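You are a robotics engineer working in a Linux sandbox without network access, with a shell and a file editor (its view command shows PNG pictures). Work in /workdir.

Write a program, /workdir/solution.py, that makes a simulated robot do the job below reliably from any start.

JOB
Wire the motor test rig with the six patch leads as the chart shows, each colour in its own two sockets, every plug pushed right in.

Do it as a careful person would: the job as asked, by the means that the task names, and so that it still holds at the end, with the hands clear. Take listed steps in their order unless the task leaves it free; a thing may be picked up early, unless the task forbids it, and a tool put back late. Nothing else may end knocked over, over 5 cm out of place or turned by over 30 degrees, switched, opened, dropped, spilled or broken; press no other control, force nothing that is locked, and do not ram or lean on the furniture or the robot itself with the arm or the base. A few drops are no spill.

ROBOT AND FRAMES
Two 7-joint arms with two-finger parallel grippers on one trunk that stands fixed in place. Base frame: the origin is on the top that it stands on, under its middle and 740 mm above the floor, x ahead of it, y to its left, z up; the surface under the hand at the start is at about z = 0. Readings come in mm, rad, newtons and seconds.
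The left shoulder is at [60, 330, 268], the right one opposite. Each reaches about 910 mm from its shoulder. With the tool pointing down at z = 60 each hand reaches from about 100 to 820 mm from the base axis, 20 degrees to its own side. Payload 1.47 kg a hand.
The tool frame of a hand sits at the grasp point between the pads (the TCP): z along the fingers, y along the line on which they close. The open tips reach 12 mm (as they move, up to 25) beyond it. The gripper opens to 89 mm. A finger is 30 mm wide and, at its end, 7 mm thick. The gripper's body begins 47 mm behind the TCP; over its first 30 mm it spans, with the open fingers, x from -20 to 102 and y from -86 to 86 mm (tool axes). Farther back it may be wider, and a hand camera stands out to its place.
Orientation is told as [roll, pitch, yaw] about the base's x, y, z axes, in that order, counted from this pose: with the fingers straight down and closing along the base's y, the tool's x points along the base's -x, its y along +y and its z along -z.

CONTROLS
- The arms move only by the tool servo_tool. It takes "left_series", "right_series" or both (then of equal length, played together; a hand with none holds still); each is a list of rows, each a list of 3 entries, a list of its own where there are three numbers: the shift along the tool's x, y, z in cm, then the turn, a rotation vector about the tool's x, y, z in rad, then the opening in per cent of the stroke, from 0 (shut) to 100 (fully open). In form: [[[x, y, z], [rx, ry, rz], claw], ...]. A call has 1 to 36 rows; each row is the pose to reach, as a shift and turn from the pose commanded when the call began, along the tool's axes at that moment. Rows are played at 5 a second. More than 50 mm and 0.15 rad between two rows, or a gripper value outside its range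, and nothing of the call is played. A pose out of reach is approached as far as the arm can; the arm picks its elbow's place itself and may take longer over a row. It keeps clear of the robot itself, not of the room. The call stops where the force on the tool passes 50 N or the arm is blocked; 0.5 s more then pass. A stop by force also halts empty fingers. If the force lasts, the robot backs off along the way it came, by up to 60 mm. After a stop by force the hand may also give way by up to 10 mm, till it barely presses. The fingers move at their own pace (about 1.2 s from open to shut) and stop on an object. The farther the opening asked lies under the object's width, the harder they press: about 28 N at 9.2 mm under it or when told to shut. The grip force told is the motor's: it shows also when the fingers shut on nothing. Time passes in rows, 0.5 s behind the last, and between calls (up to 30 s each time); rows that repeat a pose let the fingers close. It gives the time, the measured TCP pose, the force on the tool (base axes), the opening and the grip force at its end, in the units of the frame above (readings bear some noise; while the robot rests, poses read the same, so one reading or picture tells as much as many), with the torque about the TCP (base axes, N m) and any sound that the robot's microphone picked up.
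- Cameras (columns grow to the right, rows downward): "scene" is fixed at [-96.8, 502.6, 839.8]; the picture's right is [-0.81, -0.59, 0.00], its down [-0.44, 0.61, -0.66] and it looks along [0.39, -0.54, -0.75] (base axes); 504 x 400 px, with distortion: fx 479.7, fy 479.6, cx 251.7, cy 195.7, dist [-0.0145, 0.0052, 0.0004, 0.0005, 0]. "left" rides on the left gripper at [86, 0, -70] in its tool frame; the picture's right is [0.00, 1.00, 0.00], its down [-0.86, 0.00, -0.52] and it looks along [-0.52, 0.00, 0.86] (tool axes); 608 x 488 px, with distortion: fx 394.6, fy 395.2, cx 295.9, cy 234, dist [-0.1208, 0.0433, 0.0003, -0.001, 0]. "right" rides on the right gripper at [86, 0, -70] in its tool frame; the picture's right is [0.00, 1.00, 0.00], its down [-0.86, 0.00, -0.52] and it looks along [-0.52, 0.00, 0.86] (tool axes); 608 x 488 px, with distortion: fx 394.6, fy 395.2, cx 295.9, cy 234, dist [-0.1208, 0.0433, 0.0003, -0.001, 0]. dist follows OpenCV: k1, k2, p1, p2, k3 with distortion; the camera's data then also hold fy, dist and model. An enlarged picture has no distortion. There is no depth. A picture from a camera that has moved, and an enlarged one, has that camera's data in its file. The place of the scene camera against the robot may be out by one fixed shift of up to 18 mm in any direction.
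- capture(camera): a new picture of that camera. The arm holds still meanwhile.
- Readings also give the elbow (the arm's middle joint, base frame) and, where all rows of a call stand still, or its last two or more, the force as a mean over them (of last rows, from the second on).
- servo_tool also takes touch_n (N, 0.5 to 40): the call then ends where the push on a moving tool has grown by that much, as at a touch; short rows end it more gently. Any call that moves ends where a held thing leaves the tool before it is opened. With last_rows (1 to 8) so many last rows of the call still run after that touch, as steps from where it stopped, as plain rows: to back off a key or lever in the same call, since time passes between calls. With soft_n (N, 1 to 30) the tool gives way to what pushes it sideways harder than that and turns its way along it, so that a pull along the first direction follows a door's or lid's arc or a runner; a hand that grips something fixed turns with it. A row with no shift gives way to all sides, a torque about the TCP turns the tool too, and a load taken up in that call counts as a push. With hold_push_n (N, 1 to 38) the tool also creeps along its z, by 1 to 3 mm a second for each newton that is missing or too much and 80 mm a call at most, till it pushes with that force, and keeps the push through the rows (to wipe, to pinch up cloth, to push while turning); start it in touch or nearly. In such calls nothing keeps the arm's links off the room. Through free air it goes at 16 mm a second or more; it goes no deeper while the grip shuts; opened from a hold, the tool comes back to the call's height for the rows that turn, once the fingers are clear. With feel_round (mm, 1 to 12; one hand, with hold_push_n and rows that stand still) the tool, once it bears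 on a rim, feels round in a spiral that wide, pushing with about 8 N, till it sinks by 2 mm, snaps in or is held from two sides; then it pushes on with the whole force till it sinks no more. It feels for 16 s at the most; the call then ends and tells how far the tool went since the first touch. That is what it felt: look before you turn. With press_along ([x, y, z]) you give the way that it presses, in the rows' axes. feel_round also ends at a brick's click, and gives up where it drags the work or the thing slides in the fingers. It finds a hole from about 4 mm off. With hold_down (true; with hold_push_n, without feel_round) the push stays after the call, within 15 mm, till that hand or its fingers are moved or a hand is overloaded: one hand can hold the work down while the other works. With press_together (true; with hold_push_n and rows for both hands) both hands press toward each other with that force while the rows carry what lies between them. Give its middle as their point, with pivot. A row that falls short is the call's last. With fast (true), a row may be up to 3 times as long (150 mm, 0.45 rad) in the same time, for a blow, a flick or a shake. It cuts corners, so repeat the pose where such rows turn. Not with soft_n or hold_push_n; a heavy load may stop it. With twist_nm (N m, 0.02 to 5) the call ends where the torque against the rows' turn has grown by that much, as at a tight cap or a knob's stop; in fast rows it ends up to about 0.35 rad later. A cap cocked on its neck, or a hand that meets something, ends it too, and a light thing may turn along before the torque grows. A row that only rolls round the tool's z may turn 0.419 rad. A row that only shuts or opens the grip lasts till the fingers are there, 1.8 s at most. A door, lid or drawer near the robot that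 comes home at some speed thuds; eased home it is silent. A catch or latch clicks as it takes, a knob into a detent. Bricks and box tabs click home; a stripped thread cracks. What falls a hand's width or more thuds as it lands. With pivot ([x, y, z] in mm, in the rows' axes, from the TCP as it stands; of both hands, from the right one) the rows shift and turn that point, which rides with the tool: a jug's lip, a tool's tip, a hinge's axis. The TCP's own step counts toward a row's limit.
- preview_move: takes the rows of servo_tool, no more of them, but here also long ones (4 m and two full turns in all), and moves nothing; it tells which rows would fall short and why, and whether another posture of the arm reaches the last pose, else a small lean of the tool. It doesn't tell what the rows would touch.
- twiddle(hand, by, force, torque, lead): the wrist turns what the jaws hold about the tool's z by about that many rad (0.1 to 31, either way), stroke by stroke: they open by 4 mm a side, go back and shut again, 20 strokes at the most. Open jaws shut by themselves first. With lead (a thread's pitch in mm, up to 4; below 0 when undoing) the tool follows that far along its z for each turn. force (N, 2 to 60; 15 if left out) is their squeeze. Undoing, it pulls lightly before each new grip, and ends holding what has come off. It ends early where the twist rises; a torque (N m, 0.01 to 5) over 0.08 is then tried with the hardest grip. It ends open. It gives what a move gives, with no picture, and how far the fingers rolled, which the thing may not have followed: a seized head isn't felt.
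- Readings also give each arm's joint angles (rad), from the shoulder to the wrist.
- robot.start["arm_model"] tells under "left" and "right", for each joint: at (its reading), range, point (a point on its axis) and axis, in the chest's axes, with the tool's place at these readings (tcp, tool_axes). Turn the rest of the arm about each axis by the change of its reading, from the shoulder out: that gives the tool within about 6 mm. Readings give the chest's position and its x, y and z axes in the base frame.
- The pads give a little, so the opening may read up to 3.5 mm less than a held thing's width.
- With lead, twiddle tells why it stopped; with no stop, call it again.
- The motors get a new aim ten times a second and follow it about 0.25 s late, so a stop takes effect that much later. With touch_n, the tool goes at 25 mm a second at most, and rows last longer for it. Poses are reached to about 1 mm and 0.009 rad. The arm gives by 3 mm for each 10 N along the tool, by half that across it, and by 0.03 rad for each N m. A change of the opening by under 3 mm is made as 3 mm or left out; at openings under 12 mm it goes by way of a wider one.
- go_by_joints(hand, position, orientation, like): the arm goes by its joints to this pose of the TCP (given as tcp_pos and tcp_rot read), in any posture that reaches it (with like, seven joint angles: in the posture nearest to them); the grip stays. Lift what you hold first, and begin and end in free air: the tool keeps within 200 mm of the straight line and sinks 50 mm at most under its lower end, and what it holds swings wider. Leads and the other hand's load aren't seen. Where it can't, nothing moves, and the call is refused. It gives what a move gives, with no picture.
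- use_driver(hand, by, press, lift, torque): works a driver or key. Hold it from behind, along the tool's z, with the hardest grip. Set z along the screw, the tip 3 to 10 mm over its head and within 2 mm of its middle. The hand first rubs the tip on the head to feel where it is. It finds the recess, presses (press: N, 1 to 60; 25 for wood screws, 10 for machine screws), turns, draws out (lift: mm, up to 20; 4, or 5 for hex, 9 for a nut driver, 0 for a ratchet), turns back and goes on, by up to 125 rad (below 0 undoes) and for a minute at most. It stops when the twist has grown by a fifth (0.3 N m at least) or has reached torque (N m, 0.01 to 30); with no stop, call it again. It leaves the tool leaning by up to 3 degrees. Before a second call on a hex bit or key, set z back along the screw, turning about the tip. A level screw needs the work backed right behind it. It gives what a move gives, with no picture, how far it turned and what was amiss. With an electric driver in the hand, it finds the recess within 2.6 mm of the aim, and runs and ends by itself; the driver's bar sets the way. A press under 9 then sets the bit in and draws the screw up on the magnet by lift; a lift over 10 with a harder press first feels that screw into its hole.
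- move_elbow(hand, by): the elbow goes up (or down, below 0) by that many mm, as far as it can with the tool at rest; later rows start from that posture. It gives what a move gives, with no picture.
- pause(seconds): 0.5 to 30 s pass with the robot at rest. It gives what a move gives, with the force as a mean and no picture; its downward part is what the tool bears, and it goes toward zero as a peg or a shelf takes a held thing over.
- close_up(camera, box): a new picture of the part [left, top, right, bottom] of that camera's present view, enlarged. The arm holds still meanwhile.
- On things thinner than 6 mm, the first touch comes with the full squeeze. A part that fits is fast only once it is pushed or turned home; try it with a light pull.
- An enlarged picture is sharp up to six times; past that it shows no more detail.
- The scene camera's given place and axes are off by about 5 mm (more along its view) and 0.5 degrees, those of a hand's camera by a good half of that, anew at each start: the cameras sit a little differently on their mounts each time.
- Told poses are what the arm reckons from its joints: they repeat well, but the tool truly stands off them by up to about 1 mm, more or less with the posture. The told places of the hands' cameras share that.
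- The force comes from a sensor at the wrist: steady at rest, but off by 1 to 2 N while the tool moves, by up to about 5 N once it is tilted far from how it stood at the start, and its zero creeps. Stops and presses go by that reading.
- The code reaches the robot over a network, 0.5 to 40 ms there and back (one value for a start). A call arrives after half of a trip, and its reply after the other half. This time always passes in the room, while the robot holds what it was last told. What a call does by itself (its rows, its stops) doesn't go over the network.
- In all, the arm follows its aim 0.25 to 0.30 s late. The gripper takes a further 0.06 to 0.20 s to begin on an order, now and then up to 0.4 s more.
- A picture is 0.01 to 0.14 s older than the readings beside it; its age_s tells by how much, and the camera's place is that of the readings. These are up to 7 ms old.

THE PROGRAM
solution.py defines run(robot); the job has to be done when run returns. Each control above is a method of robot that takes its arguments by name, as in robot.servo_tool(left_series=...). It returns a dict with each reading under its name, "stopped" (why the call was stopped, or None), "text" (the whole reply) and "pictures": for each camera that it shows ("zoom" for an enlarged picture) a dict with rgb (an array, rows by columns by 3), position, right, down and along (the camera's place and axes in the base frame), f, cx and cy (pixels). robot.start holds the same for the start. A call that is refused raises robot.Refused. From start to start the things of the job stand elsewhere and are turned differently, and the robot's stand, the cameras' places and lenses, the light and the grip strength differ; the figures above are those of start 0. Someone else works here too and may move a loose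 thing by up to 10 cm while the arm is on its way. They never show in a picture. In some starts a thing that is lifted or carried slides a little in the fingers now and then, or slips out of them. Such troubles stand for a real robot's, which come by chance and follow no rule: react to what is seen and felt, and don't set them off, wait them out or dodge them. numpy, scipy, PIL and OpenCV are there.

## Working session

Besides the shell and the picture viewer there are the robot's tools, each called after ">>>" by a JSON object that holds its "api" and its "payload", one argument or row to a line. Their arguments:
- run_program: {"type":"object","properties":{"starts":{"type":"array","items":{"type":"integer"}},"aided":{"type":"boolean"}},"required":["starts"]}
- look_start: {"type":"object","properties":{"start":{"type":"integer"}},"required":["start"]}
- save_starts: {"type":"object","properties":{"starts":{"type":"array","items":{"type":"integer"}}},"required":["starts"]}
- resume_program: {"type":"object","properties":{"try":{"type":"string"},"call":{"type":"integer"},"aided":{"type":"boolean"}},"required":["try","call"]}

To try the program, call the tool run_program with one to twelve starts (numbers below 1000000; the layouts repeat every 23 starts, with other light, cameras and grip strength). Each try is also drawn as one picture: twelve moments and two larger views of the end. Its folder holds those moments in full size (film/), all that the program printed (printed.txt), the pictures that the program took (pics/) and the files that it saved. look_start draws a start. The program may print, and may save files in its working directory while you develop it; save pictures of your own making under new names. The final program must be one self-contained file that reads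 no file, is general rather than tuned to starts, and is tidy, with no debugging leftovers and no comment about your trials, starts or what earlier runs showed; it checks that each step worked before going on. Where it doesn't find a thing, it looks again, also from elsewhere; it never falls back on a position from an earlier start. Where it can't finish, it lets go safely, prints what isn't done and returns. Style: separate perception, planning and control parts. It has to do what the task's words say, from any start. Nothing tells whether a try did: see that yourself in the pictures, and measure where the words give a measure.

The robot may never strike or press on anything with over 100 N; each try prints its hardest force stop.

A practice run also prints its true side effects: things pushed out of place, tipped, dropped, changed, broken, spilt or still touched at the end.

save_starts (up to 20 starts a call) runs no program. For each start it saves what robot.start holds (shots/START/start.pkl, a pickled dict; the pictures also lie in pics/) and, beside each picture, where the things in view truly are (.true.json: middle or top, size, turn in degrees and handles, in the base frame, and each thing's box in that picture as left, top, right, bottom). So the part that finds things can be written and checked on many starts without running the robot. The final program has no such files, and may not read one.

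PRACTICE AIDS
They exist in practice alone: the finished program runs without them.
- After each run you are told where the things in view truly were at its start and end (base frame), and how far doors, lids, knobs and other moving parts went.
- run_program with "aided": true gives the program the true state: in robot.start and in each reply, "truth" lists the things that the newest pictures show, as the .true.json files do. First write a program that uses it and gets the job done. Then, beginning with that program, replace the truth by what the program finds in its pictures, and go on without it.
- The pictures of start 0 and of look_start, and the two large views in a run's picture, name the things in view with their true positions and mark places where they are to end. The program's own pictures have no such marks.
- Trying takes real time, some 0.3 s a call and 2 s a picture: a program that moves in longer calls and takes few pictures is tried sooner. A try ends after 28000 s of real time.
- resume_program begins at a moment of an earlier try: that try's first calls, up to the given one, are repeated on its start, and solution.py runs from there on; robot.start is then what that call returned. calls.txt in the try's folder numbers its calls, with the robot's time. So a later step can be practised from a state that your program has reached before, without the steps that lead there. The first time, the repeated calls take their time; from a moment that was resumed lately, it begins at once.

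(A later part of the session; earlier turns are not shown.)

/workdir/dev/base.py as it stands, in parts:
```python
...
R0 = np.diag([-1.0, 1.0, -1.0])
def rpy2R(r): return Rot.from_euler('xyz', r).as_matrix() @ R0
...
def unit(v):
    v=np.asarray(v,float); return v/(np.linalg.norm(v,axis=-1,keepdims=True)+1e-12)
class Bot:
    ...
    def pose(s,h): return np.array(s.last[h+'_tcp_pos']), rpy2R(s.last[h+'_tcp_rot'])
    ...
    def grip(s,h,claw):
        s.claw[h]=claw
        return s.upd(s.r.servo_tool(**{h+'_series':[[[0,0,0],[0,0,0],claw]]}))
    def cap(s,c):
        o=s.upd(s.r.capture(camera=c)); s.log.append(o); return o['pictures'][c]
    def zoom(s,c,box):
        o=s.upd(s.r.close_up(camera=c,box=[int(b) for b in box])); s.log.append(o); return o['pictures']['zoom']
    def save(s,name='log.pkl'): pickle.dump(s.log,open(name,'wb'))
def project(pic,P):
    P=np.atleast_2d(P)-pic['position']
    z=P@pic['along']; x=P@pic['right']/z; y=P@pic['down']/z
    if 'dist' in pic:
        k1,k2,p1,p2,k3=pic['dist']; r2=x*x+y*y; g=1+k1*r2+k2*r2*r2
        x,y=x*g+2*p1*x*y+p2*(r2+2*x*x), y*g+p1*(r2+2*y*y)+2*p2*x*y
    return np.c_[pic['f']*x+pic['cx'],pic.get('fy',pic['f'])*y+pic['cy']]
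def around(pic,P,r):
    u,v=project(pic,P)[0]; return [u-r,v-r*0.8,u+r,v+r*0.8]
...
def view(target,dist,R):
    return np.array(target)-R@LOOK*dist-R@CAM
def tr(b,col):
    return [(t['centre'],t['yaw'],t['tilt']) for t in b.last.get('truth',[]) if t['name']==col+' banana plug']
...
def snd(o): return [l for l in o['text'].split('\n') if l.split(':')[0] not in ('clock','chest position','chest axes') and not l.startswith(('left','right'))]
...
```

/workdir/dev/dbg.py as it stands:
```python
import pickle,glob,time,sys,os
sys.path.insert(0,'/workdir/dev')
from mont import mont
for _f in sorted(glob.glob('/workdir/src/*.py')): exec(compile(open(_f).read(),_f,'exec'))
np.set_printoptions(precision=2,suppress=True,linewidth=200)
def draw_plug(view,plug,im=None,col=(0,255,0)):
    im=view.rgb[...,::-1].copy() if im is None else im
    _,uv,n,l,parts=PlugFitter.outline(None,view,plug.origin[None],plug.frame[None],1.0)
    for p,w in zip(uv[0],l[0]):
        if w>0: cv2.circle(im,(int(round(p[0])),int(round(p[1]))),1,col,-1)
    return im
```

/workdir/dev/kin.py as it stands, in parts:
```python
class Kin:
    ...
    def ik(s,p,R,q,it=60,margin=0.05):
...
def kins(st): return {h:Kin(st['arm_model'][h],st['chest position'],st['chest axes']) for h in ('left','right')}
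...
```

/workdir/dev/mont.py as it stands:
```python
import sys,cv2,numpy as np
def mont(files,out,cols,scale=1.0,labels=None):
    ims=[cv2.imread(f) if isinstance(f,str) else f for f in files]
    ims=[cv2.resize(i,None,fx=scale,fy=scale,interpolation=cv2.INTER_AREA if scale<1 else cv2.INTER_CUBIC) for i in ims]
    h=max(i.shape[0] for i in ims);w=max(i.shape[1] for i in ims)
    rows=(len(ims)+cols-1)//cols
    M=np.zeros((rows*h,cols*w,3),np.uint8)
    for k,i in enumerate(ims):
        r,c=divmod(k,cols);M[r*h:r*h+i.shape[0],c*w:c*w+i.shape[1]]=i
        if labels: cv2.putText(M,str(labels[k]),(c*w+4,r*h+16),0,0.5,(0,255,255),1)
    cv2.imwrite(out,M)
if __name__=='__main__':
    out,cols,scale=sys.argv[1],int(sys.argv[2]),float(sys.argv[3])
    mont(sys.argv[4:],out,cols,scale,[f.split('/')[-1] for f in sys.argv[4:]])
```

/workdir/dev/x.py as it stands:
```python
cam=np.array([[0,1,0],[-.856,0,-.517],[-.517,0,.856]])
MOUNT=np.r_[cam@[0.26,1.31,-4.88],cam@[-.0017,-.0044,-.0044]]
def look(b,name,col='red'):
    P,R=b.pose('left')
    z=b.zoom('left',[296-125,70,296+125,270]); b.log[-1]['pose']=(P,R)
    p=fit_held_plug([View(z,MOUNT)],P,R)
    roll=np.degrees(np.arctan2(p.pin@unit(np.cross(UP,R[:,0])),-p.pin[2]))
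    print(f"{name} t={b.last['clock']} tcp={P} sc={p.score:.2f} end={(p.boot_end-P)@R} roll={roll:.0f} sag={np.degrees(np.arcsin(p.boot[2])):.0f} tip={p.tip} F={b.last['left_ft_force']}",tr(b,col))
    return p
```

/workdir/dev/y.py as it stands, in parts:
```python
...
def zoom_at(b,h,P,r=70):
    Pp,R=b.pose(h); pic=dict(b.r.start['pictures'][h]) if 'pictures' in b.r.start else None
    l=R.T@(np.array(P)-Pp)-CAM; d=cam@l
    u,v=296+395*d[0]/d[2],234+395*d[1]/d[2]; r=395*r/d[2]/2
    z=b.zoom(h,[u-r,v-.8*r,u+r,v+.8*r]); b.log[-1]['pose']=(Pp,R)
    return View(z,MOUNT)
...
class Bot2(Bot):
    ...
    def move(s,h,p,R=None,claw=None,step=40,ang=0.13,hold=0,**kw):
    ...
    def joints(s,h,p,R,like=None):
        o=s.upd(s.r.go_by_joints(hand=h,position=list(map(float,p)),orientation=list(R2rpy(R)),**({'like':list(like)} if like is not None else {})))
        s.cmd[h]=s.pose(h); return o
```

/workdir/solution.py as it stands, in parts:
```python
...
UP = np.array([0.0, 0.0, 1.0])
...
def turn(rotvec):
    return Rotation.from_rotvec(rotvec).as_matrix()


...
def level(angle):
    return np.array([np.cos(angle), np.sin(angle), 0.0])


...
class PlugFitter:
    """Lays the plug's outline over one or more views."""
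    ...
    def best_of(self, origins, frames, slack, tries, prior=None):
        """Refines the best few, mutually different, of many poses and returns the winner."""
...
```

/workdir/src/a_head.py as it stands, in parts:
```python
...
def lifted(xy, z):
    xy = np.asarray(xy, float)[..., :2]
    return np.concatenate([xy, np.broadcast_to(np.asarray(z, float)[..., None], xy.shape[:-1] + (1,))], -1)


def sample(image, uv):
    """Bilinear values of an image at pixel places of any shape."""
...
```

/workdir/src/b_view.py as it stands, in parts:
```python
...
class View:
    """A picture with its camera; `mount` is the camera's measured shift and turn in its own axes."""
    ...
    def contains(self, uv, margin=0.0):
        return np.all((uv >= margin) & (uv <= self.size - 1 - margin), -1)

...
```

>>> {"api": "run_program", "payload": {
  "starts": [0],
  "aided": true
}}

```text
start 0: the program ran to its end; ended at 40 s after 34 calls; force stops 0; side effects: none; picture: runs/016_start0/film.png
truly, at the start (base frame, mm): red patch lead middle [272.0, 312.0, 24.0]; red banana plug middle [373.0, 315.0, 26.0], turned -178.0 degrees; black patch lead middle [406.0, 225.0, 17.0]; black banana plug middle [314.0, 255.0, 26.0], turned -5.0 degrees; black banana plug middle [472.0, 203.0, 6.0], turned -103.0 degrees; white patch lead middle [330.0, 285.0, 24.0]; white banana plug middle [230.0, 289.0, 24.0], turned 0.0 degrees; white banana plug middle [430.0, 289.0, 24.0], turned 180.0 degrees; yellow patch lead middle [330.0, -323.0, 24.0]; yellow banana plug middle [230.0, -319.0, 24.0], turned 0.0 degrees; yellow banana plug middle [430.0, -319.0, 24.0], turned 180.0 degrees; blue patch lead middle [356.0, -329.0, 26.0]; blue banana plug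 middle [304.0, -309.0, 26.0], turned 50.0 degrees; blue banana plug middle [351.0, -294.0, 26.0], turned -32.0 degrees; green patch lead middle [391.0, -347.0, 29.0]; green banana plug middle [293.0, -369.0, 27.0], turned 13.0 degrees
truly, at the end (base frame, mm): red patch lead middle [272.0, 312.0, 24.0]; red banana plug middle [373.0, 315.0, 26.0], turned -178.0 degrees; black patch lead middle [321.0, 25.0, 48.0]; black banana plug middle [251.0, 34.0, 48.0], turned -42.0 degrees; black banana plug middle [366.0, 74.0, 45.0], turned -34.0 degrees; white patch lead middle [330.0, 285.0, 24.0]; yellow patch lead middle [330.0, -323.0, 24.0]; yellow banana plug middle [230.0, -319.0, 24.0], turned 0.0 degrees; yellow banana plug middle [430.0, -319.0, 24.0], turned 180.0 degrees; blue patch lead middle [356.0, -329.0, 26.0]; blue banana plug middle [304.0, -309.0, 26.0], turned 50.0 degrees; blue banana plug middle [351.0, -294.0, 26.0], turned -32.0 degrees; green patch lead middle [391.0, -347.0, 29.0]; green banana plug middle [293.0, -369.0, 27.0], turned 13.0 degrees; green banana plug middle [471.0, -338.0, 8.0], turned 133.0 degrees; wiring chart middle [623.0, 30.0, 133.0], turned -91.0 degrees
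plug [309.53 249.82  25.97] [ 0.09  1.   -0.01] [ 0.99 -0.09  0.08] 0.6689518055245784
  stopped stopped in row 6 (left hand): the force on the tool changed by as much as was asked; the commanded pose now lies on the row's line, as far along as the tool got
[308.35 236.24  49.07] [308.4, 235.7, 49.3]
(array([ 1.46,  0.  , 27.26]), array([[-0.04,  0.57, -0.82],
       [-1.  , -0.07, -0.  ],
       [-0.06,  0.82,  0.57]]))
12.0
[1.051, -0.482, -0.223, 2.398, -0.515, 1.665, -0.712] [([314.0, 256.0, 246.0], -4.0, 90), ([392.0, 244.0, 107.0], -106.0, 20)]
[344.7, 149.5, 299.6] [1.494, -0.796, -1.192, 2.288, 0.232, 1.361, -1.751] []
[([335.0, 129.0, 279.0], -40.0, 1), ([368.0, 60.0, 144.0], -80.0, 22)]
[261.0, 56.3, 111.2] [1.915, -0.757, -1.56, 2.721, 0.3, 0.661, -1.995] []
[([251.0, 35.0, 91.0], -40.0, 1), ([365.0, 73.0, 43.0], -46.0, 69)]
[([251.0, 35.0, 65.0], -40.0, 1), ([365.0, 73.0, 43.0], -44.0, 69)]
0 [261.2, 56.4, 81.5] [0.2, 0.5, 2.3] [] [([251.0, 35.0, 61.0], -40.0, 1)]
2 [261.3, 56.1, 79.8] [0.5, -0.5, 2.1] [] [([251.0, 35.0, 59.0], -41.0, 0)]
4 [261.3, 56.1, 78.6] [0.6, 0.9, 4.5] [] [([251.0, 35.0, 58.0], -41.0, 1)]
6 [261.3, 56.2, 77.6] [0.3, 1.6, 6.7] [] [([251.0, 35.0, 57.0], -41.0, 1)]
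8 [261.5, 56.3, 74.7] [0.4, 1.0, 4.5] [] [([251.0, 35.0, 54.0], -41.0, 1)]
10 [261.7, 56.2, 72.9] [0.1, 1.5, 6.2] [] [([251.0, 35.0, 53.0], -41.0, 1)]
12 [261.8, 56.3, 72.1] [-0.1, 2.3, 9.4] [] [([251.0, 35.0, 52.0], -41.0, 1)]
14 [261.7, 56.2, 70.9] [-0.4, 2.7, 13.0] [] [([251.0, 35.0, 51.0], -41.0, 1)]
16 [261.5, 55.9, 70.0] [-0.4, 2.4, 16.6] [] [([251.0, 34.0, 50.0], -41.0, 1)]
18 [261.6, 56.0, 68.5] [-0.9, 2.8, 17.3] [] [([251.0, 34.0, 48.0], -41.0, 1)]
20 [261.7, 56.0, 68.4] [-1.6, 4.1, 23.9] [] [([251.0, 34.0, 48.0], -41.0, 1)]
22 [261.7, 56.1, 68.4] [-2.2, 5.4, 31.1] [] [([251.0, 34.0, 48.0], -42.0, 1)]
[([251.0, 34.0, 48.0], -42.0, 1), ([366.0, 73.0, 45.0], -35.0, 68)]
[([251.0, 34.0, 48.0], -42.0, 1)]
```

```bash
cd /workdir
ls runs/016_start0/pics/*.png; cat runs/016_start0/calls.txt | tail -22; python3 dev/mont.py view/a.png 3 0.9 $(ls runs/016_start0/pics/*.png | tail -7)
```

```text
runs/016_start0/pics/000_left.png
runs/016_start0/pics/000_right.png
runs/016_start0/pics/000_scene.png
runs/016_start0/pics/003_zoom.png
runs/016_start0/pics/005_zoom.png
runs/016_start0/pics/013_scene.png
runs/016_start0/pics/015_scene.png
runs/016_start0/pics/018_scene.png
runs/016_start0/pics/020_zoom.png
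runs/016_start0/pics/035_zoom.png
runs/016_start0/pics/038_left.png
runs/016_start0/pics/039_scene.png
13 21.8 s servo_tool
14 24.2 s servo_tool
15 24.2 s capture
16 25.2 s servo_tool
17 25.2 s close_up
18 26.2 s servo_tool
19 27.2 s servo_tool
20 28.2 s servo_tool
21 29.2 s servo_tool
22 30.2 s servo_tool
23 31.2 s servo_tool
24 32.2 s servo_tool
25 33.2 s servo_tool
26 34.2 s servo_tool
27 35.2 s servo_tool
28 36.2 s servo_tool
29 37.2 s servo_tool
30 37.2 s close_up
31 38.9 s servo_tool
32 39.9 s servo_tool
33 39.9 s capture
34 40.0 s capture
```

View /workdir/view/a.png

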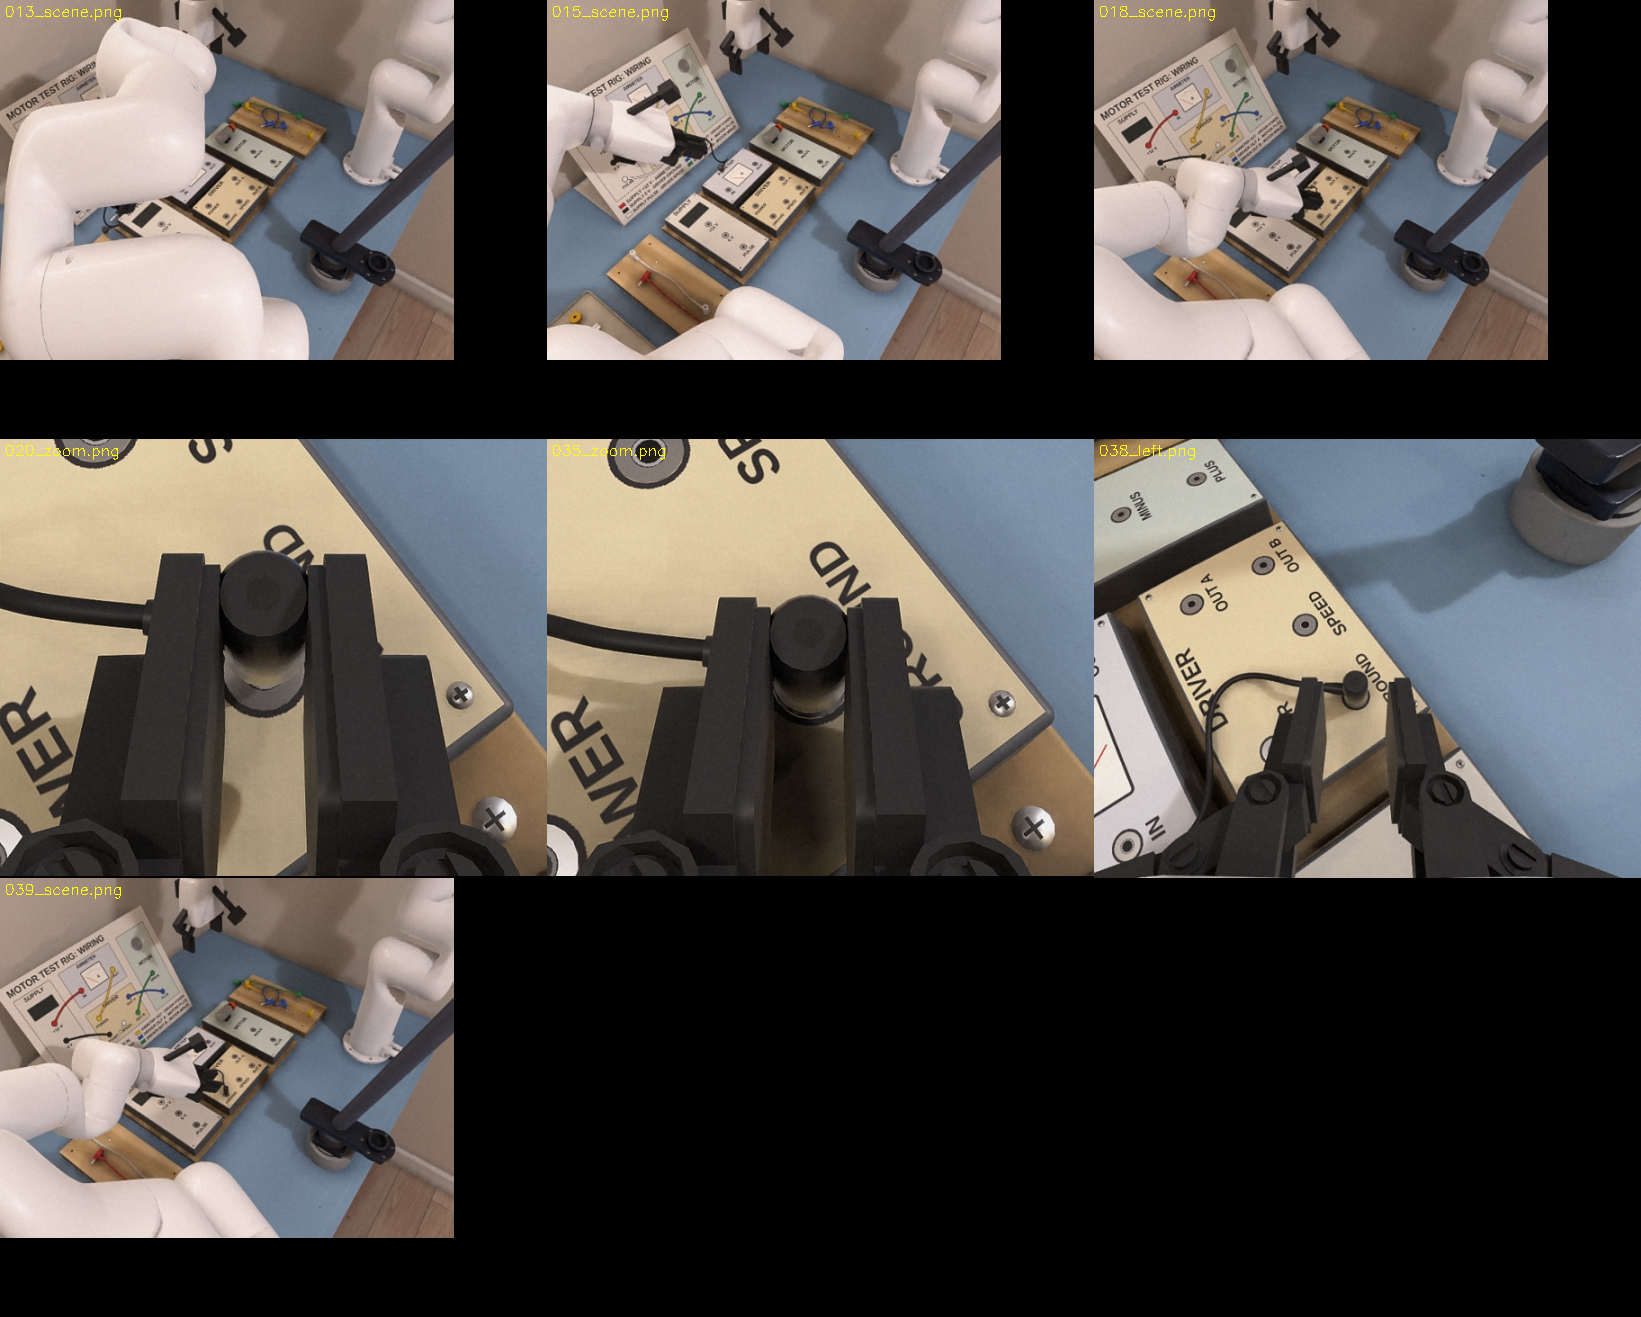

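```bash
cd /workdir; cat > dev/e14.py <<'E'
def fit_any(views,c):
    fitter=PlugFitter(views,c); O=[];F=[]
    for yaw in np.radians(np.arange(0,360,15)):
        for tilt in np.radians([45,60,76,90]):
            a=level(yaw)*np.sin(tilt)-UP*np.cos(tilt)
            for r in np.radians([0,20,-20,180,160,200]):
                bt=turn(a*r)@level(yaw+np.pi/2); Fm=np.c_[bt,np.cross(a,bt),a]
                for dx in (-2,2):
                    for dy in (-2,2):
                        O.append(np.array(c)+[dx,dy,0]-4*bt-5*a); F.append(Fm)
    return fitter.best_of(np.array(O),np.array(F),1.5,8)
def run(robot):
    b=Bot2(robot); h='left'; b.claw[h]=0
    P,Ri=b.pose(h); S=np.array([248,37,42.])
    b.move(h,P+[0,0,3],Ri,claw=24,hold=2); print(b.last['left_opening'])
    T=S+[0,0,30]-Ri@[-14.3,0,23.5]
    b.move(h,T,Ri); b.grip(h,0); zoom_at(b,h,S+[0,0,25]); print(tr(b,'black'))
    o=b.move(h,T-[0,0,16],Ri,step=2,touch_n=22); print(o['left_tcp_pos']-T,o['left_ft_force'],snd(o),tr(b,'black'))
    b.move(h,T+[0,0,60],Ri); print(tr(b,'black'))
    c=np.array([366,73,45.]); vs=[]
    for yaw in (np.radians(235),np.pi):
        R=rpy2R([0,0,yaw]); b.move(h,view(c,200,R),R,claw=100); vs.append(zoom_at(b,h,c))
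    b.cap(h)
    p=fit_any(vs,c); print('plug',p.origin,p.pin,p.boot,p.score,tr(b,'black'))
    pickle.dump((p.origin,p.frame),open('p.pkl','wb'))
    b.save()
E
cat src/*.py dev/base.py dev/kin.py dev/x.py dev/y.py dev/e14.py > solution.py
```

```text
(no output)
```

>>> {"api": "resume_program", "payload": {
  "try": "016_start0",
  "call": 26,
  "aided": true
}}

```text
start 0: the program crashed; ended at 37 s after 3 calls; force stops 0; side effects: black patch a is still touched; picture: runs/017_start0/film.png
truly, at the start (base frame, mm): red patch lead middle [272.0, 312.0, 24.0]; red banana plug middle [373.0, 315.0, 26.0], turned -178.0 degrees; black patch lead middle [406.0, 225.0, 17.0]; black banana plug middle [314.0, 255.0, 26.0], turned -5.0 degrees; black banana plug middle [472.0, 203.0, 6.0], turned -103.0 degrees; white patch lead middle [330.0, 285.0, 24.0]; white banana plug middle [230.0, 289.0, 24.0], turned 0.0 degrees; white banana plug middle [430.0, 289.0, 24.0], turned 180.0 degrees; yellow patch lead middle [330.0, -323.0, 24.0]; yellow banana plug middle [230.0, -319.0, 24.0], turned 0.0 degrees; yellow banana plug middle [430.0, -319.0, 24.0], turned 180.0 degrees; blue patch lead middle [356.0, -329.0, 26.0]; blue banana plug middle [304.0, -309.0, 26.0], turned 50.0 degrees; blue banana plug middle [351.0, -294.0, 26.0], turned -32.0 degrees; green patch lead middle [391.0, -347.0, 29.0]; green banana plug middle [293.0, -369.0, 27.0], turned 13.0 degrees
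truly, at the end (base frame, mm): red patch lead middle [272.0, 312.0, 24.0]; red banana plug middle [373.0, 315.0, 26.0], turned -178.0 degrees; black patch lead middle [319.0, 25.0, 48.0]; black banana plug middle [251.0, 34.0, 51.0], turned -43.0 degrees; black banana plug middle [366.0, 73.0, 45.0], turned -38.0 degrees; white patch lead middle [330.0, 285.0, 24.0]; white banana plug middle [430.0, 289.0, 24.0], turned 180.0 degrees; yellow patch lead middle [330.0, -323.0, 24.0]; yellow banana plug middle [230.0, -319.0, 24.0], turned 0.0 degrees; yellow banana plug middle [430.0, -319.0, 24.0], turned 180.0 degrees; blue patch lead middle [356.0, -329.0, 26.0]; blue banana plug middle [304.0, -309.0, 26.0], turned 50.0 degrees; blue banana plug middle [351.0, -294.0, 26.0], turned -32.0 degrees; green patch lead middle [391.0, -347.0, 29.0]; green banana plug middle [293.0, -369.0, 27.0], turned 13.0 degrees; green banana plug middle [471.0, -338.0, 8.0], turned 133.0 degrees
21.6
Traceback (most recent call last):
  File "solution.py", line 479, in run
    b.move(h,T,Ri); b.grip(h,0); zoom_at(b,h,S+[0,0,25]); print(tr(b,'black'))
                                 ~~~~~~~^^^^^^^^^^^^^^^^
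  File "solution.py", line 437, in zoom_at
    Pp,R=b.pose(h); pic=dict(b.r.start['pictures'][h]) if 'pictures' in b.r.start else None
                             ~~~~~~~~~~~~~~~~~~~~~^^^
KeyError: 'left'
```

```bash
cd /workdir; python3 dev/mont.py view/a.png 4 0.7 $(ls runs/017_start0/pics/*.png | tail -4); tail -4 runs/017_start0/calls.txt
```

```text
26 34.2 s servo_tool
27 35.4 s servo_tool
28 36.2 s servo_tool
29 37.4 s servo_toolls: cannot access 'runs/017_start0/pics/*.png': No such file or directory
Traceback (most recent call last):
  File "/workdir/dev/mont.py", line 14, in <module>
    mont(sys.argv[4:],out,cols,scale,[f.split('/')[-1] for f in sys.argv[4:]])
    ~~~~^^^^^^^^^^^^^^^^^^^^^^^^^^^^^^^^^^^^^^^^^^^^^^^^^^^^^^^^^^^^^^^^^^^^^^
  File "/workdir/dev/mont.py", line 5, in mont
    h=max(i.shape[0] for i in ims);w=max(i.shape[1] for i in ims)
ValueError: max() iterable argument is empty
```

View /workdir/view/a.png

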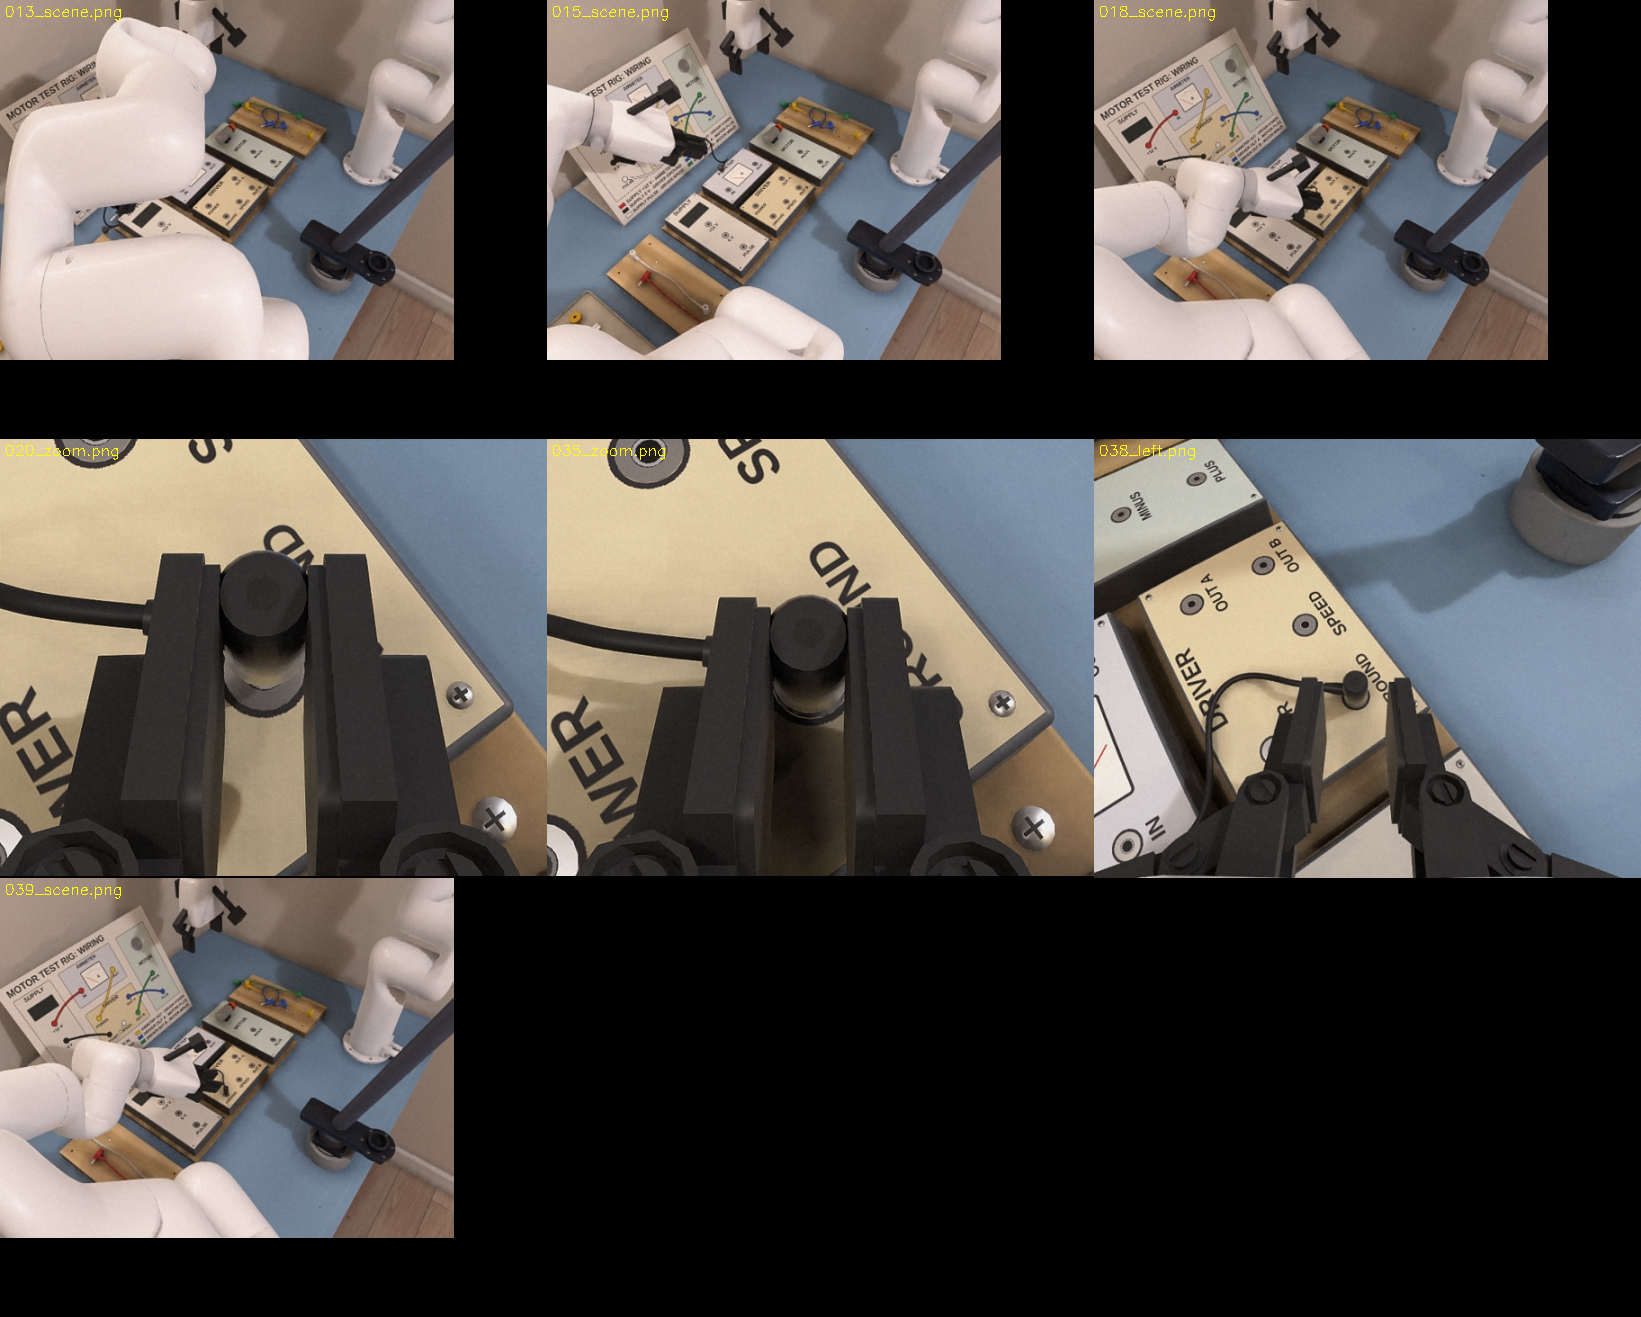

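```bash
cd /workdir; sed -i "s/; pic=dict(b.r.start\['pictures'\]\[h\]) if 'pictures' in b.r.start else None//" dev/y.py; sed -i 's/T=S+\[0,0,30\]/T=S+[0,0,35]/; s/T-\[0,0,16\]/T-[0,0,22]/' dev/e14.py; cat src/*.py dev/base.py dev/kin.py dev/x.py dev/y.py dev/e14.py > solution.py
```

```text
(no output)
```

>>> {"api": "resume_program", "payload": {
  "try": "016_start0",
  "call": 26,
  "aided": true
}}

```text
start 0: the program ran to its end; ended at 47 s after 11 calls; force stops 0; side effects: none; picture: runs/018_start0/film.png
truly, at the start (base frame, mm): red patch lead middle [272.0, 312.0, 24.0]; red banana plug middle [373.0, 315.0, 26.0], turned -178.0 degrees; black patch lead middle [406.0, 225.0, 17.0]; black banana plug middle [314.0, 255.0, 26.0], turned -5.0 degrees; black banana plug middle [472.0, 203.0, 6.0], turned -103.0 degrees; white patch lead middle [330.0, 285.0, 24.0]; white banana plug middle [230.0, 289.0, 24.0], turned 0.0 degrees; white banana plug middle [430.0, 289.0, 24.0], turned 180.0 degrees; yellow patch lead middle [330.0, -323.0, 24.0]; yellow banana plug middle [230.0, -319.0, 24.0], turned 0.0 degrees; yellow banana plug middle [430.0, -319.0, 24.0], turned 180.0 degrees; blue patch lead middle [356.0, -329.0, 26.0]; blue banana plug middle [304.0, -309.0, 26.0], turned 50.0 degrees; blue banana plug middle [351.0, -294.0, 26.0], turned -32.0 degrees; green patch lead middle [391.0, -347.0, 29.0]; green banana plug middle [293.0, -369.0, 27.0], turned 13.0 degrees
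truly, at the end (base frame, mm): black patch lead middle [320.0, 24.0, 47.0]; black banana plug middle [251.0, 34.0, 46.0], turned -43.0 degrees; black banana plug middle [366.0, 73.0, 45.0], turned -38.0 degrees; white patch lead middle [330.0, 285.0, 24.0]; yellow patch lead middle [330.0, -323.0, 24.0]; yellow banana plug middle [230.0, -319.0, 24.0], turned 0.0 degrees; yellow banana plug middle [430.0, -319.0, 24.0], turned 180.0 degrees; blue patch lead middle [356.0, -329.0, 26.0]; blue banana plug middle [304.0, -309.0, 26.0], turned 50.0 degrees; blue banana plug middle [351.0, -294.0, 26.0], turned -32.0 degrees; green patch lead middle [391.0, -347.0, 29.0]; green banana plug middle [293.0, -369.0, 27.0], turned 13.0 degrees; green banana plug middle [471.0, -338.0, 8.0], turned 133.0 degrees; wiring chart middle [623.0, 30.0, 133.0], turned -91.0 degrees; purple timer chip middle [335.0, 447.0, 8.0], turned -90.0 degrees; black memory chip middle [287.0, 447.0, 8.0], turned -90.0 degrees
21.6
[([251.0, 34.0, 51.0], -43.0, 0), ([366.0, 73.0, 45.0], -38.0, 70)]
  stopped stopped in row 9 (left hand): the force on the tool changed by as much as was asked; the commanded pose now lies on the row's line, as far along as the tool got
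[ -0.6   -0.56 -10.01] [-0.2, 0.4, 3.2] ['heard: snap', "stopped in row 9 (left hand): the force on the tool changed by as much as was asked; the commanded pose now lies on the row's line, as far along as the tool got"] [([251.0, 34.0, 46.0], -43.0, 0), ([366.0, 73.0, 45.0], -38.0, 70)]
[([251.0, 34.0, 46.0], -43.0, 0), ([366.0, 73.0, 45.0], -38.0, 70)]
plug [360.42  72.01  45.78] [ 0.66  0.68 -0.31] [ 0.75 -0.59  0.3 ] 0.7952722301376303 [([251.0, 34.0, 46.0], -43.0, 0), ([366.0, 73.0, 45.0], -38.0, 70)]
```

```bash
cd /workdir
python3 dev/mont.py view/a.png 4 0.65 $(ls runs/018_start0/pics/*.png | tail -4); tail -4 runs/018_start0/calls.txt
```

```text
34 45.7 s close_up
35 46.5 s servo_tool
36 46.6 s close_up
37 46.6 s capture
```

View /workdir/view/a.png

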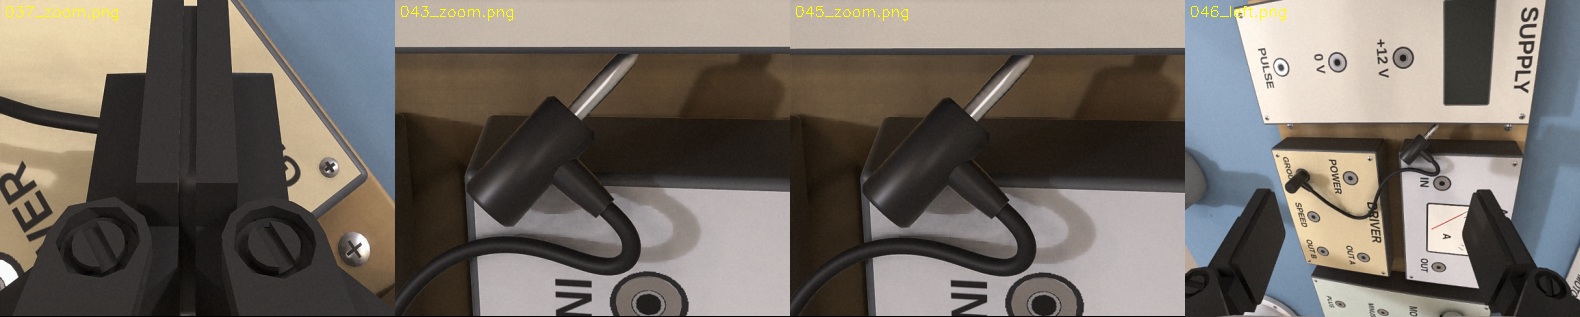

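```bash
cd /workdir
cat > dev/e15.py <<'E'
def run(robot):
    b=Bot2(robot); h='left'; K=kins(robot.start)
    def go(p,R,seed):
        q=K[h].ik(np.array(p,float),R,seed); t=b.last['clock']; q0=np.array(b.last[h+'_joint angles'])
        try: o=b.joints(h,p,R,q)
        except robot.Refused as e: print('refused',e); return
        print('dq',q-q0,'t',round(o['clock']-t,2),'err',np.array(o[h+'_joint angles'])-q,np.array(o[h+'_tcp_pos'])-p,snd(o))
    q=np.array(b.last[h+'_joint angles'])
    go([400,300,250],rpy2R([0,0,1.0]),q)
    go([400,300,250],rpy2R([0,0,3.0]),q+[0,0,0,0,0,0,3])
    go([400,300,250],rpy2R([0,0,5.0]),q+[0,0,0,0,0,0,5])
    go([300,0,200],rpy2R([0,0,3.0]),q+[0,0,0,0,0,0,3])
    go([300,0,200],rpy2R([0,0,3.0]),np.array([1.,0.3,0,2,0,1.5,0]))
    go([300,0,200],rpy2R([0,0,3.0]),np.array([-2.,0.3,0,2,0,1.5,0]))
    go([330,100,150],rpy2R([0,0,np.pi/2]),np.array(b.last[h+'_joint angles']))
    b.grip(h,0)
    for al in (0,30,35,40,45):
        R=rpy2R([0,-np.radians(al),np.pi])
        b.move(h,[300,139,110],R); o=b.move(h,[300,139,60],R,touch_n=3,step=2)
        print(al,o['left_tcp_pos'],o['left_ft_force'],o['left_torque'],'corner',(b.pose(h)[0]+b.pose(h)[1]@[15,0,24.2])[2]); b.move(h,[300,139,110],R)
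    b.move(h,[330,50,250],rpy2R([0,0,np.pi]))
    b.move('right',[330,-250,300],rpy2R([np.radians(70),0,0])@turn(np.array([0,0,0]))); b.cap('right'); b.log[-1]['pose']=b.pose(h); b.cap('scene')
    b.save()
E
cat src/*.py dev/base.py dev/kin.py dev/x.py dev/y.py dev/e15.py > solution.py
```

```text
(no output)
```

>>> {"api": "run_program", "payload": {
  "starts": [0],
  "aided": true
}}

```text
start 0: the program ran to its end; ended at 58 s after 27 calls; force stops 0; side effects: none; picture: runs/019_start0/film.png
truly, at the start (base frame, mm): red patch lead middle [272.0, 312.0, 24.0]; red banana plug middle [373.0, 315.0, 26.0], turned -178.0 degrees; black patch lead middle [406.0, 225.0, 17.0]; black banana plug middle [314.0, 255.0, 26.0], turned -5.0 degrees; black banana plug middle [472.0, 203.0, 6.0], turned -103.0 degrees; white patch lead middle [330.0, 285.0, 24.0]; white banana plug middle [230.0, 289.0, 24.0], turned 0.0 degrees; white banana plug middle [430.0, 289.0, 24.0], turned 180.0 degrees; yellow patch lead middle [330.0, -323.0, 24.0]; yellow banana plug middle [230.0, -319.0, 24.0], turned 0.0 degrees; yellow banana plug middle [430.0, -319.0, 24.0], turned 180.0 degrees; blue patch lead middle [356.0, -329.0, 26.0]; blue banana plug middle [304.0, -309.0, 26.0], turned 50.0 degrees; blue banana plug middle [351.0, -294.0, 26.0], turned -32.0 degrees; green patch lead middle [391.0, -347.0, 29.0]; green banana plug middle [293.0, -369.0, 27.0], turned 13.0 degrees
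truly, at the end (base frame, mm): red patch lead middle [272.0, 312.0, 24.0]; red banana plug middle [373.0, 315.0, 26.0], turned -178.0 degrees; black patch lead middle [406.0, 225.0, 17.0]; black banana plug middle [314.0, 255.0, 26.0], turned -5.0 degrees; black banana plug middle [472.0, 203.0, 6.0], turned -103.0 degrees; white patch lead middle [330.0, 285.0, 24.0]; white banana plug middle [230.0, 289.0, 24.0], turned 0.0 degrees; white banana plug middle [430.0, 289.0, 24.0], turned 180.0 degrees; yellow patch lead middle [330.0, -323.0, 24.0]; yellow banana plug middle [230.0, -319.0, 24.0], turned 0.0 degrees; yellow banana plug middle [430.0, -319.0, 24.0], turned 180.0 degrees; blue patch lead middle [356.0, -329.0, 26.0]; blue banana plug middle [304.0, -309.0, 26.0], turned 50.0 degrees; blue banana plug middle [351.0, -294.0, 26.0], turned -32.0 degrees; green patch lead middle [391.0, -347.0, 29.0]; green banana plug middle [293.0, -369.0, 27.0], turned 13.0 degrees
dq [-0.37  0.    0.07  0.15  0.03 -0.11  0.75] t 1.6 err [-0.02  0.01  0.01  0.    0.02 -0.01 -0.01] [-0.3  0.5 -0.3] []
dq [ 0.24 -0.18 -0.14 -0.02 -0.18  0.12  2.16] t 3.2 err [-0.06  0.06  0.03  0.01  0.05 -0.04 -0.05] [-0.1 -0.3 -0.5] []
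dq [ 0.06 -0.05 -0.03 -0.01 -0.05  0.04  2.05] t 3.0 err [-0.09  0.08  0.04  0.01  0.07 -0.05 -0.06] [ 0.1 -0.6 -0.5] []
dq [ 0.58  0.52  0.08 -0.07  0.37 -0.35 -1.51] t 2.5 err [-0.07  0.02  0.06 -0.    0.03  0.   -0.03] [-0.2 -0.3  0.3] []
dq [-0.72  0.06  0.69  0.01  0.17 -0.02 -0.13] t 1.6 err [-0.02  0.    0.03 -0.    0.   -0.   -0.  ] [-0.2 -0.4 -0.2] []
refused it found no way there; nothing moved
dq [ 0.04 -0.12 -0.28  0.26 -0.1  -0.15 -1.59] t 2.7 err [-0.02 -0.    0.02  0.    0.01 -0.01 -0.  ] [-0.1  0.  -0.5] []
  stopped stopped in row 24 (left hand): the force on the tool changed by as much as was asked; the commanded pose now lies on the row's line, as far along as the tool got
0 [299.7, 139.2, 66.1] [0.1, -0.1, 0.7] [0.01, -0.01, 0.01] corner 41.87024201933853
  stopped stopped in row 23 (left hand): the force on the tool changed by as much as was asked; the commanded pose now lies on the row's line, as far along as the tool got
30 [300.0, 139.0, 70.3] [-0.8, 0.9, 2.0] [-0.08, -0.2, 0.06] corner 41.84113306910959
  stopped stopped in row 23 (left hand): the force on the tool changed by as much as was asked; the commanded pose now lies on the row's line, as far along as the tool got
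35 [300.5, 138.8, 70.4] [-1.0, 0.9, 2.1] [-0.1, -0.23, 0.08] corner 41.96549860348618
  stopped stopped in row 23 (left hand): the force on the tool changed by as much as was asked; the commanded pose now lies on the row's line, as far along as the tool got
40 [300.2, 139.0, 70.2] [-1.1, 1.2, 2.5] [-0.13, -0.28, 0.13] corner 42.02763705040176
  stopped stopped in row 22 (left hand): the force on the tool changed by as much as was asked; the commanded pose now lies on the row's line, as far along as the tool got
45 [299.9, 139.3, 69.6] [-1.3, 1.3, 2.9] [-0.12, -0.37, 0.15] corner 41.87896311975959
  stopped stopped in row 3 (right hand): the arm was blocked (forearm on something outside); the commanded pose is now the measured one
```

```bash
cd /workdir
cat > src/c_rig.py <<'E'

# ======================================================================
# The workstation, in the rig's own frame (origin on the table under its middle)
# ======================================================================

PANEL_Z = 42.0
SOCKETS = {
    "PULSE": (-78, 154), "0 V": (-28, 154), "+12 V": (22, 154),
    "GROUND": (-82, 52), "SPEED": (-82, 0), "OUT B": (-82, -52), "POWER": (-32, 52), "OUT A": (-32, -52),
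    "IN": (50, 52), "OUT": (50, -52), "PLUS": (-78, -154), "MINUS": (-18, -154),
}
SOCKET_XY = np.array(list(SOCKETS.values()), float)
RING_RADIUS = 7.5


def plan_view(view, low, high, z, px_per_mm):
    """The picture redrawn on a level plane (rows along x, columns along y), and where it shows anything."""
    xs, ys = (np.arange(low[i], high[i], 1 / px_per_mm) for i in range(2))
    points = lifted(np.stack(np.meshgrid(xs, ys, indexing="ij"), -1), z)
    uv = view.project(points)
    ahead = unit(points - view.position) @ view.axes[:, 2] > 0.6
    return sample(view.rgb, uv), view.contains(uv, 1) & ahead


def ring_kernel(inner, outer, px_per_mm, half=None):
    half = int(np.ceil(outer * px_per_mm)) + 1 if half is None else half
    radius = np.hypot(*np.mgrid[-half:half + 1, -half:half + 1])
    kernel = np.clip(outer * px_per_mm - radius + 0.5, 0, 1) * np.clip(radius - inner * px_per_mm + 0.5, 0, 1)
    return (kernel / kernel.sum()).astype(np.float32)


def socket_likeness(view, low, high, px_per_mm):
    """How much darker each place is than the darkest side of its surroundings."""
    rgb, shown = plan_view(view, low, high, PANEL_Z, px_per_mm)
    log = np.log(rgb.mean(-1).astype(np.float32) + 10)
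    disc = cv2.filter2D(log, -1, ring_kernel(-1, RING_RADIUS, px_per_mm))
    soft = cv2.GaussianBlur(log, (0, 0), 1.5 * px_per_mm)
    sides = [ndimage.shift(soft, 11.5 * px_per_mm * level(a)[:2], order=1, mode="nearest")
             for a in np.arange(8) * np.pi / 4]
    return np.clip(np.sort(sides, 0)[1] - disc, 0, 0.3) * shown


def locate_rig(views):
    """Rough place and turn of the rig, and how clearly that beats any other place."""
    low, high, scale = np.array([0.0, -800.0]), np.array([760.0, 700.0]), 0.5
    results = []
    maps = [socket_likeness(view, low, high, scale) for view in views]
    maps = [cv2.dilate(m, np.ones((3, 3), np.uint8)) for m in maps]
    for yaw in np.radians(np.arange(-12, 13, 2)):
        offsets = np.round(SOCKET_XY @ turn(yaw * UP)[:2, :2].T * scale).astype(int)
        total = sum(cv2.dilate(sum(np.roll(m, -o, (0, 1)) for o in offsets), np.ones((9, 9), np.uint8)) for m in maps)
        results.append((yaw, cv2.GaussianBlur(total, (0, 0), 3)))
    yaw, total = max(results, key=lambda r: r[1].max())
    peak = np.array(np.unravel_index(total.argmax(), total.shape))
    far = np.linalg.norm(np.moveaxis(np.indices(total.shape), 0, -1) - peak, axis=-1) > 40 * scale
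    return np.r_[low + peak / scale, yaw], total.max() / (total[far].max() + 1e-6)
E
cat > dev/t.py <<'E'
exec(open('/workdir/dev/dbg.py').read())
import json
rigs={}
for s in range(23):
    st=pickle.load(open(f'shots/{s}/start.pkl','rb')); t=time.time()
    vs=[View(p) for p in st['pictures'].values()]
    r,m=locate_rig(vs); r1,m1=locate_rig([View(st['pictures']['scene'])]); rigs[s]=r
    print(s,r,round(m,2),'| scene only',r1,round(m1,2),round(time.time()-t,1))
pickle.dump(rigs,open('dev/rigs.pkl','wb'))
E
python3 dev/t.py
```

```text
0 [330. -20.   0.] 1.61 | scene only [332. -22.   0.] 1.9 0.7
1 [326. -14.   0.] 1.2 | scene only [654.   130.     0.14] 1.27 0.6
2 [660.    14.     0.03] 1.22 | scene only [662.   8.   0.] 1.01 0.5
3 [324. -62.   0.] 1.29 | scene only [308. -58.   0.] 1.15 0.6
4 [334. -12.   0.] 1.83 | scene only [338.  -6.   0.] 1.93 0.6
5 [328. -16.   0.] 1.21 | scene only [330.  -2.   0.] 1.17 0.6
6 [ 328. -118.    0.] 1.84 | scene only [ 324. -120.    0.] 2.06 0.6
7 [334. -12.   0.] 1.41 | scene only [340. -12.   0.] 1.65 0.6
8 [340. -16.   0.] 1.6 | scene only [346. -16.   0.] 1.92 0.7
9 [340. -58.   0.] 1.63 | scene only [344. -58.   0.] 1.97 0.6
10 [572.   -80.     0.17] 1.22 | scene only [ 276. -114.    0.] 1.37 0.6
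11 [ 338. -110.    0.] 1.65 | scene only [ 344. -106.    0.] 1.8 0.6
12 [ 582.   -376.     -0.03] 1.12 | scene only [ 640.   -294.     -0.17] 1.11 0.6
13 [630.   -10.     0.07] 1.09 | scene only [306.  -2.   0.] 1.49 0.6
14 [ 324. -322.    0.] 1.78 | scene only [ 320. -326.    0.] 1.83 0.6
15 [ 294. -274.    0.] 1.75 | scene only [ 300. -276.    0.] 1.97 0.6
16 [ 280. -266.    0.] 1.17 | scene only [236.    34.    -0.14] 1.14 0.6
17 [640.   -66.     0.07] 1.14 | scene only [ 322. -116.    0.] 1.29 0.6
18 [ 328. -216.    0.] 1.29 | scene only [ 318.   -214.      0.07] 1.3 0.6
19 [346. -30.   0.] 1.63 | scene only [350. -34.   0.] 1.95 0.6
20 [ 280. -166.    0.] 1.15 | scene only [ 280. -168.    0.] 1.22 0.7
21 [ 334. -126.    0.] 1.7 | scene only [ 336. -136.    0.] 2.01 0.6
22 [ 340. -248.    0.] 1.47 | scene only [ 340. -246.    0.] 1.56 0.6
```

```bash
cd /workdir; cat > dev/e16.py <<'E'
def run(robot):
    b=Bot2(robot); h='left'
    R=rpy2R([0,0.35,0])
    R=rpy2R([0,0.35,np.pi])
    b.move(h,[400,250,300],rpy2R([0,0,np.pi/2])); 
    for t in ([300,480,0],[300,300,20],[300,130,42],[300,-15,42]):
        b.move(h,view(t,380,R),R); b.cap(h); b.log[-1]['pose']=b.pose(h)
        if t[1]==130: b.move('right',[300,-330,330],R0)
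    b.move(h,[400,250,300],R)
    h='right'; b.move(h,[400,-250,300],rpy2R([0,0,-np.pi/2])); 
    for t in ([300,-160,42],[300,-300,20]):
        b.move(h,view(t,380,R),R); b.cap(h); b.log[-1]['pose']=b.pose(h)
    R=rpy2R([0,0.9,np.pi])@np.eye(3)
    b.move(h,[400,-200,330],rpy2R([0,0,-np.pi/2])); b.move(h,[400,-100,330],R0); b.cap(h); b.log[-1]['pose']=b.pose(h)
    b.move('left',[400,200,330],rpy2R([0,0,np.pi/2])); b.grip('left',24); b.move(h,[400,-60,300],rpy2R([0,0,np.pi/2*0])); 
    b.cap('scene'); b.zoom('scene',around(robot.start['pictures']['scene'],[400,200,400],70)); b.log[-1]['pose']=b.pose('left')
    b.save()
E
cat src/*.py dev/base.py dev/kin.py dev/x.py dev/y.py dev/e16.py > solution.py
```

```text
(no output)
```

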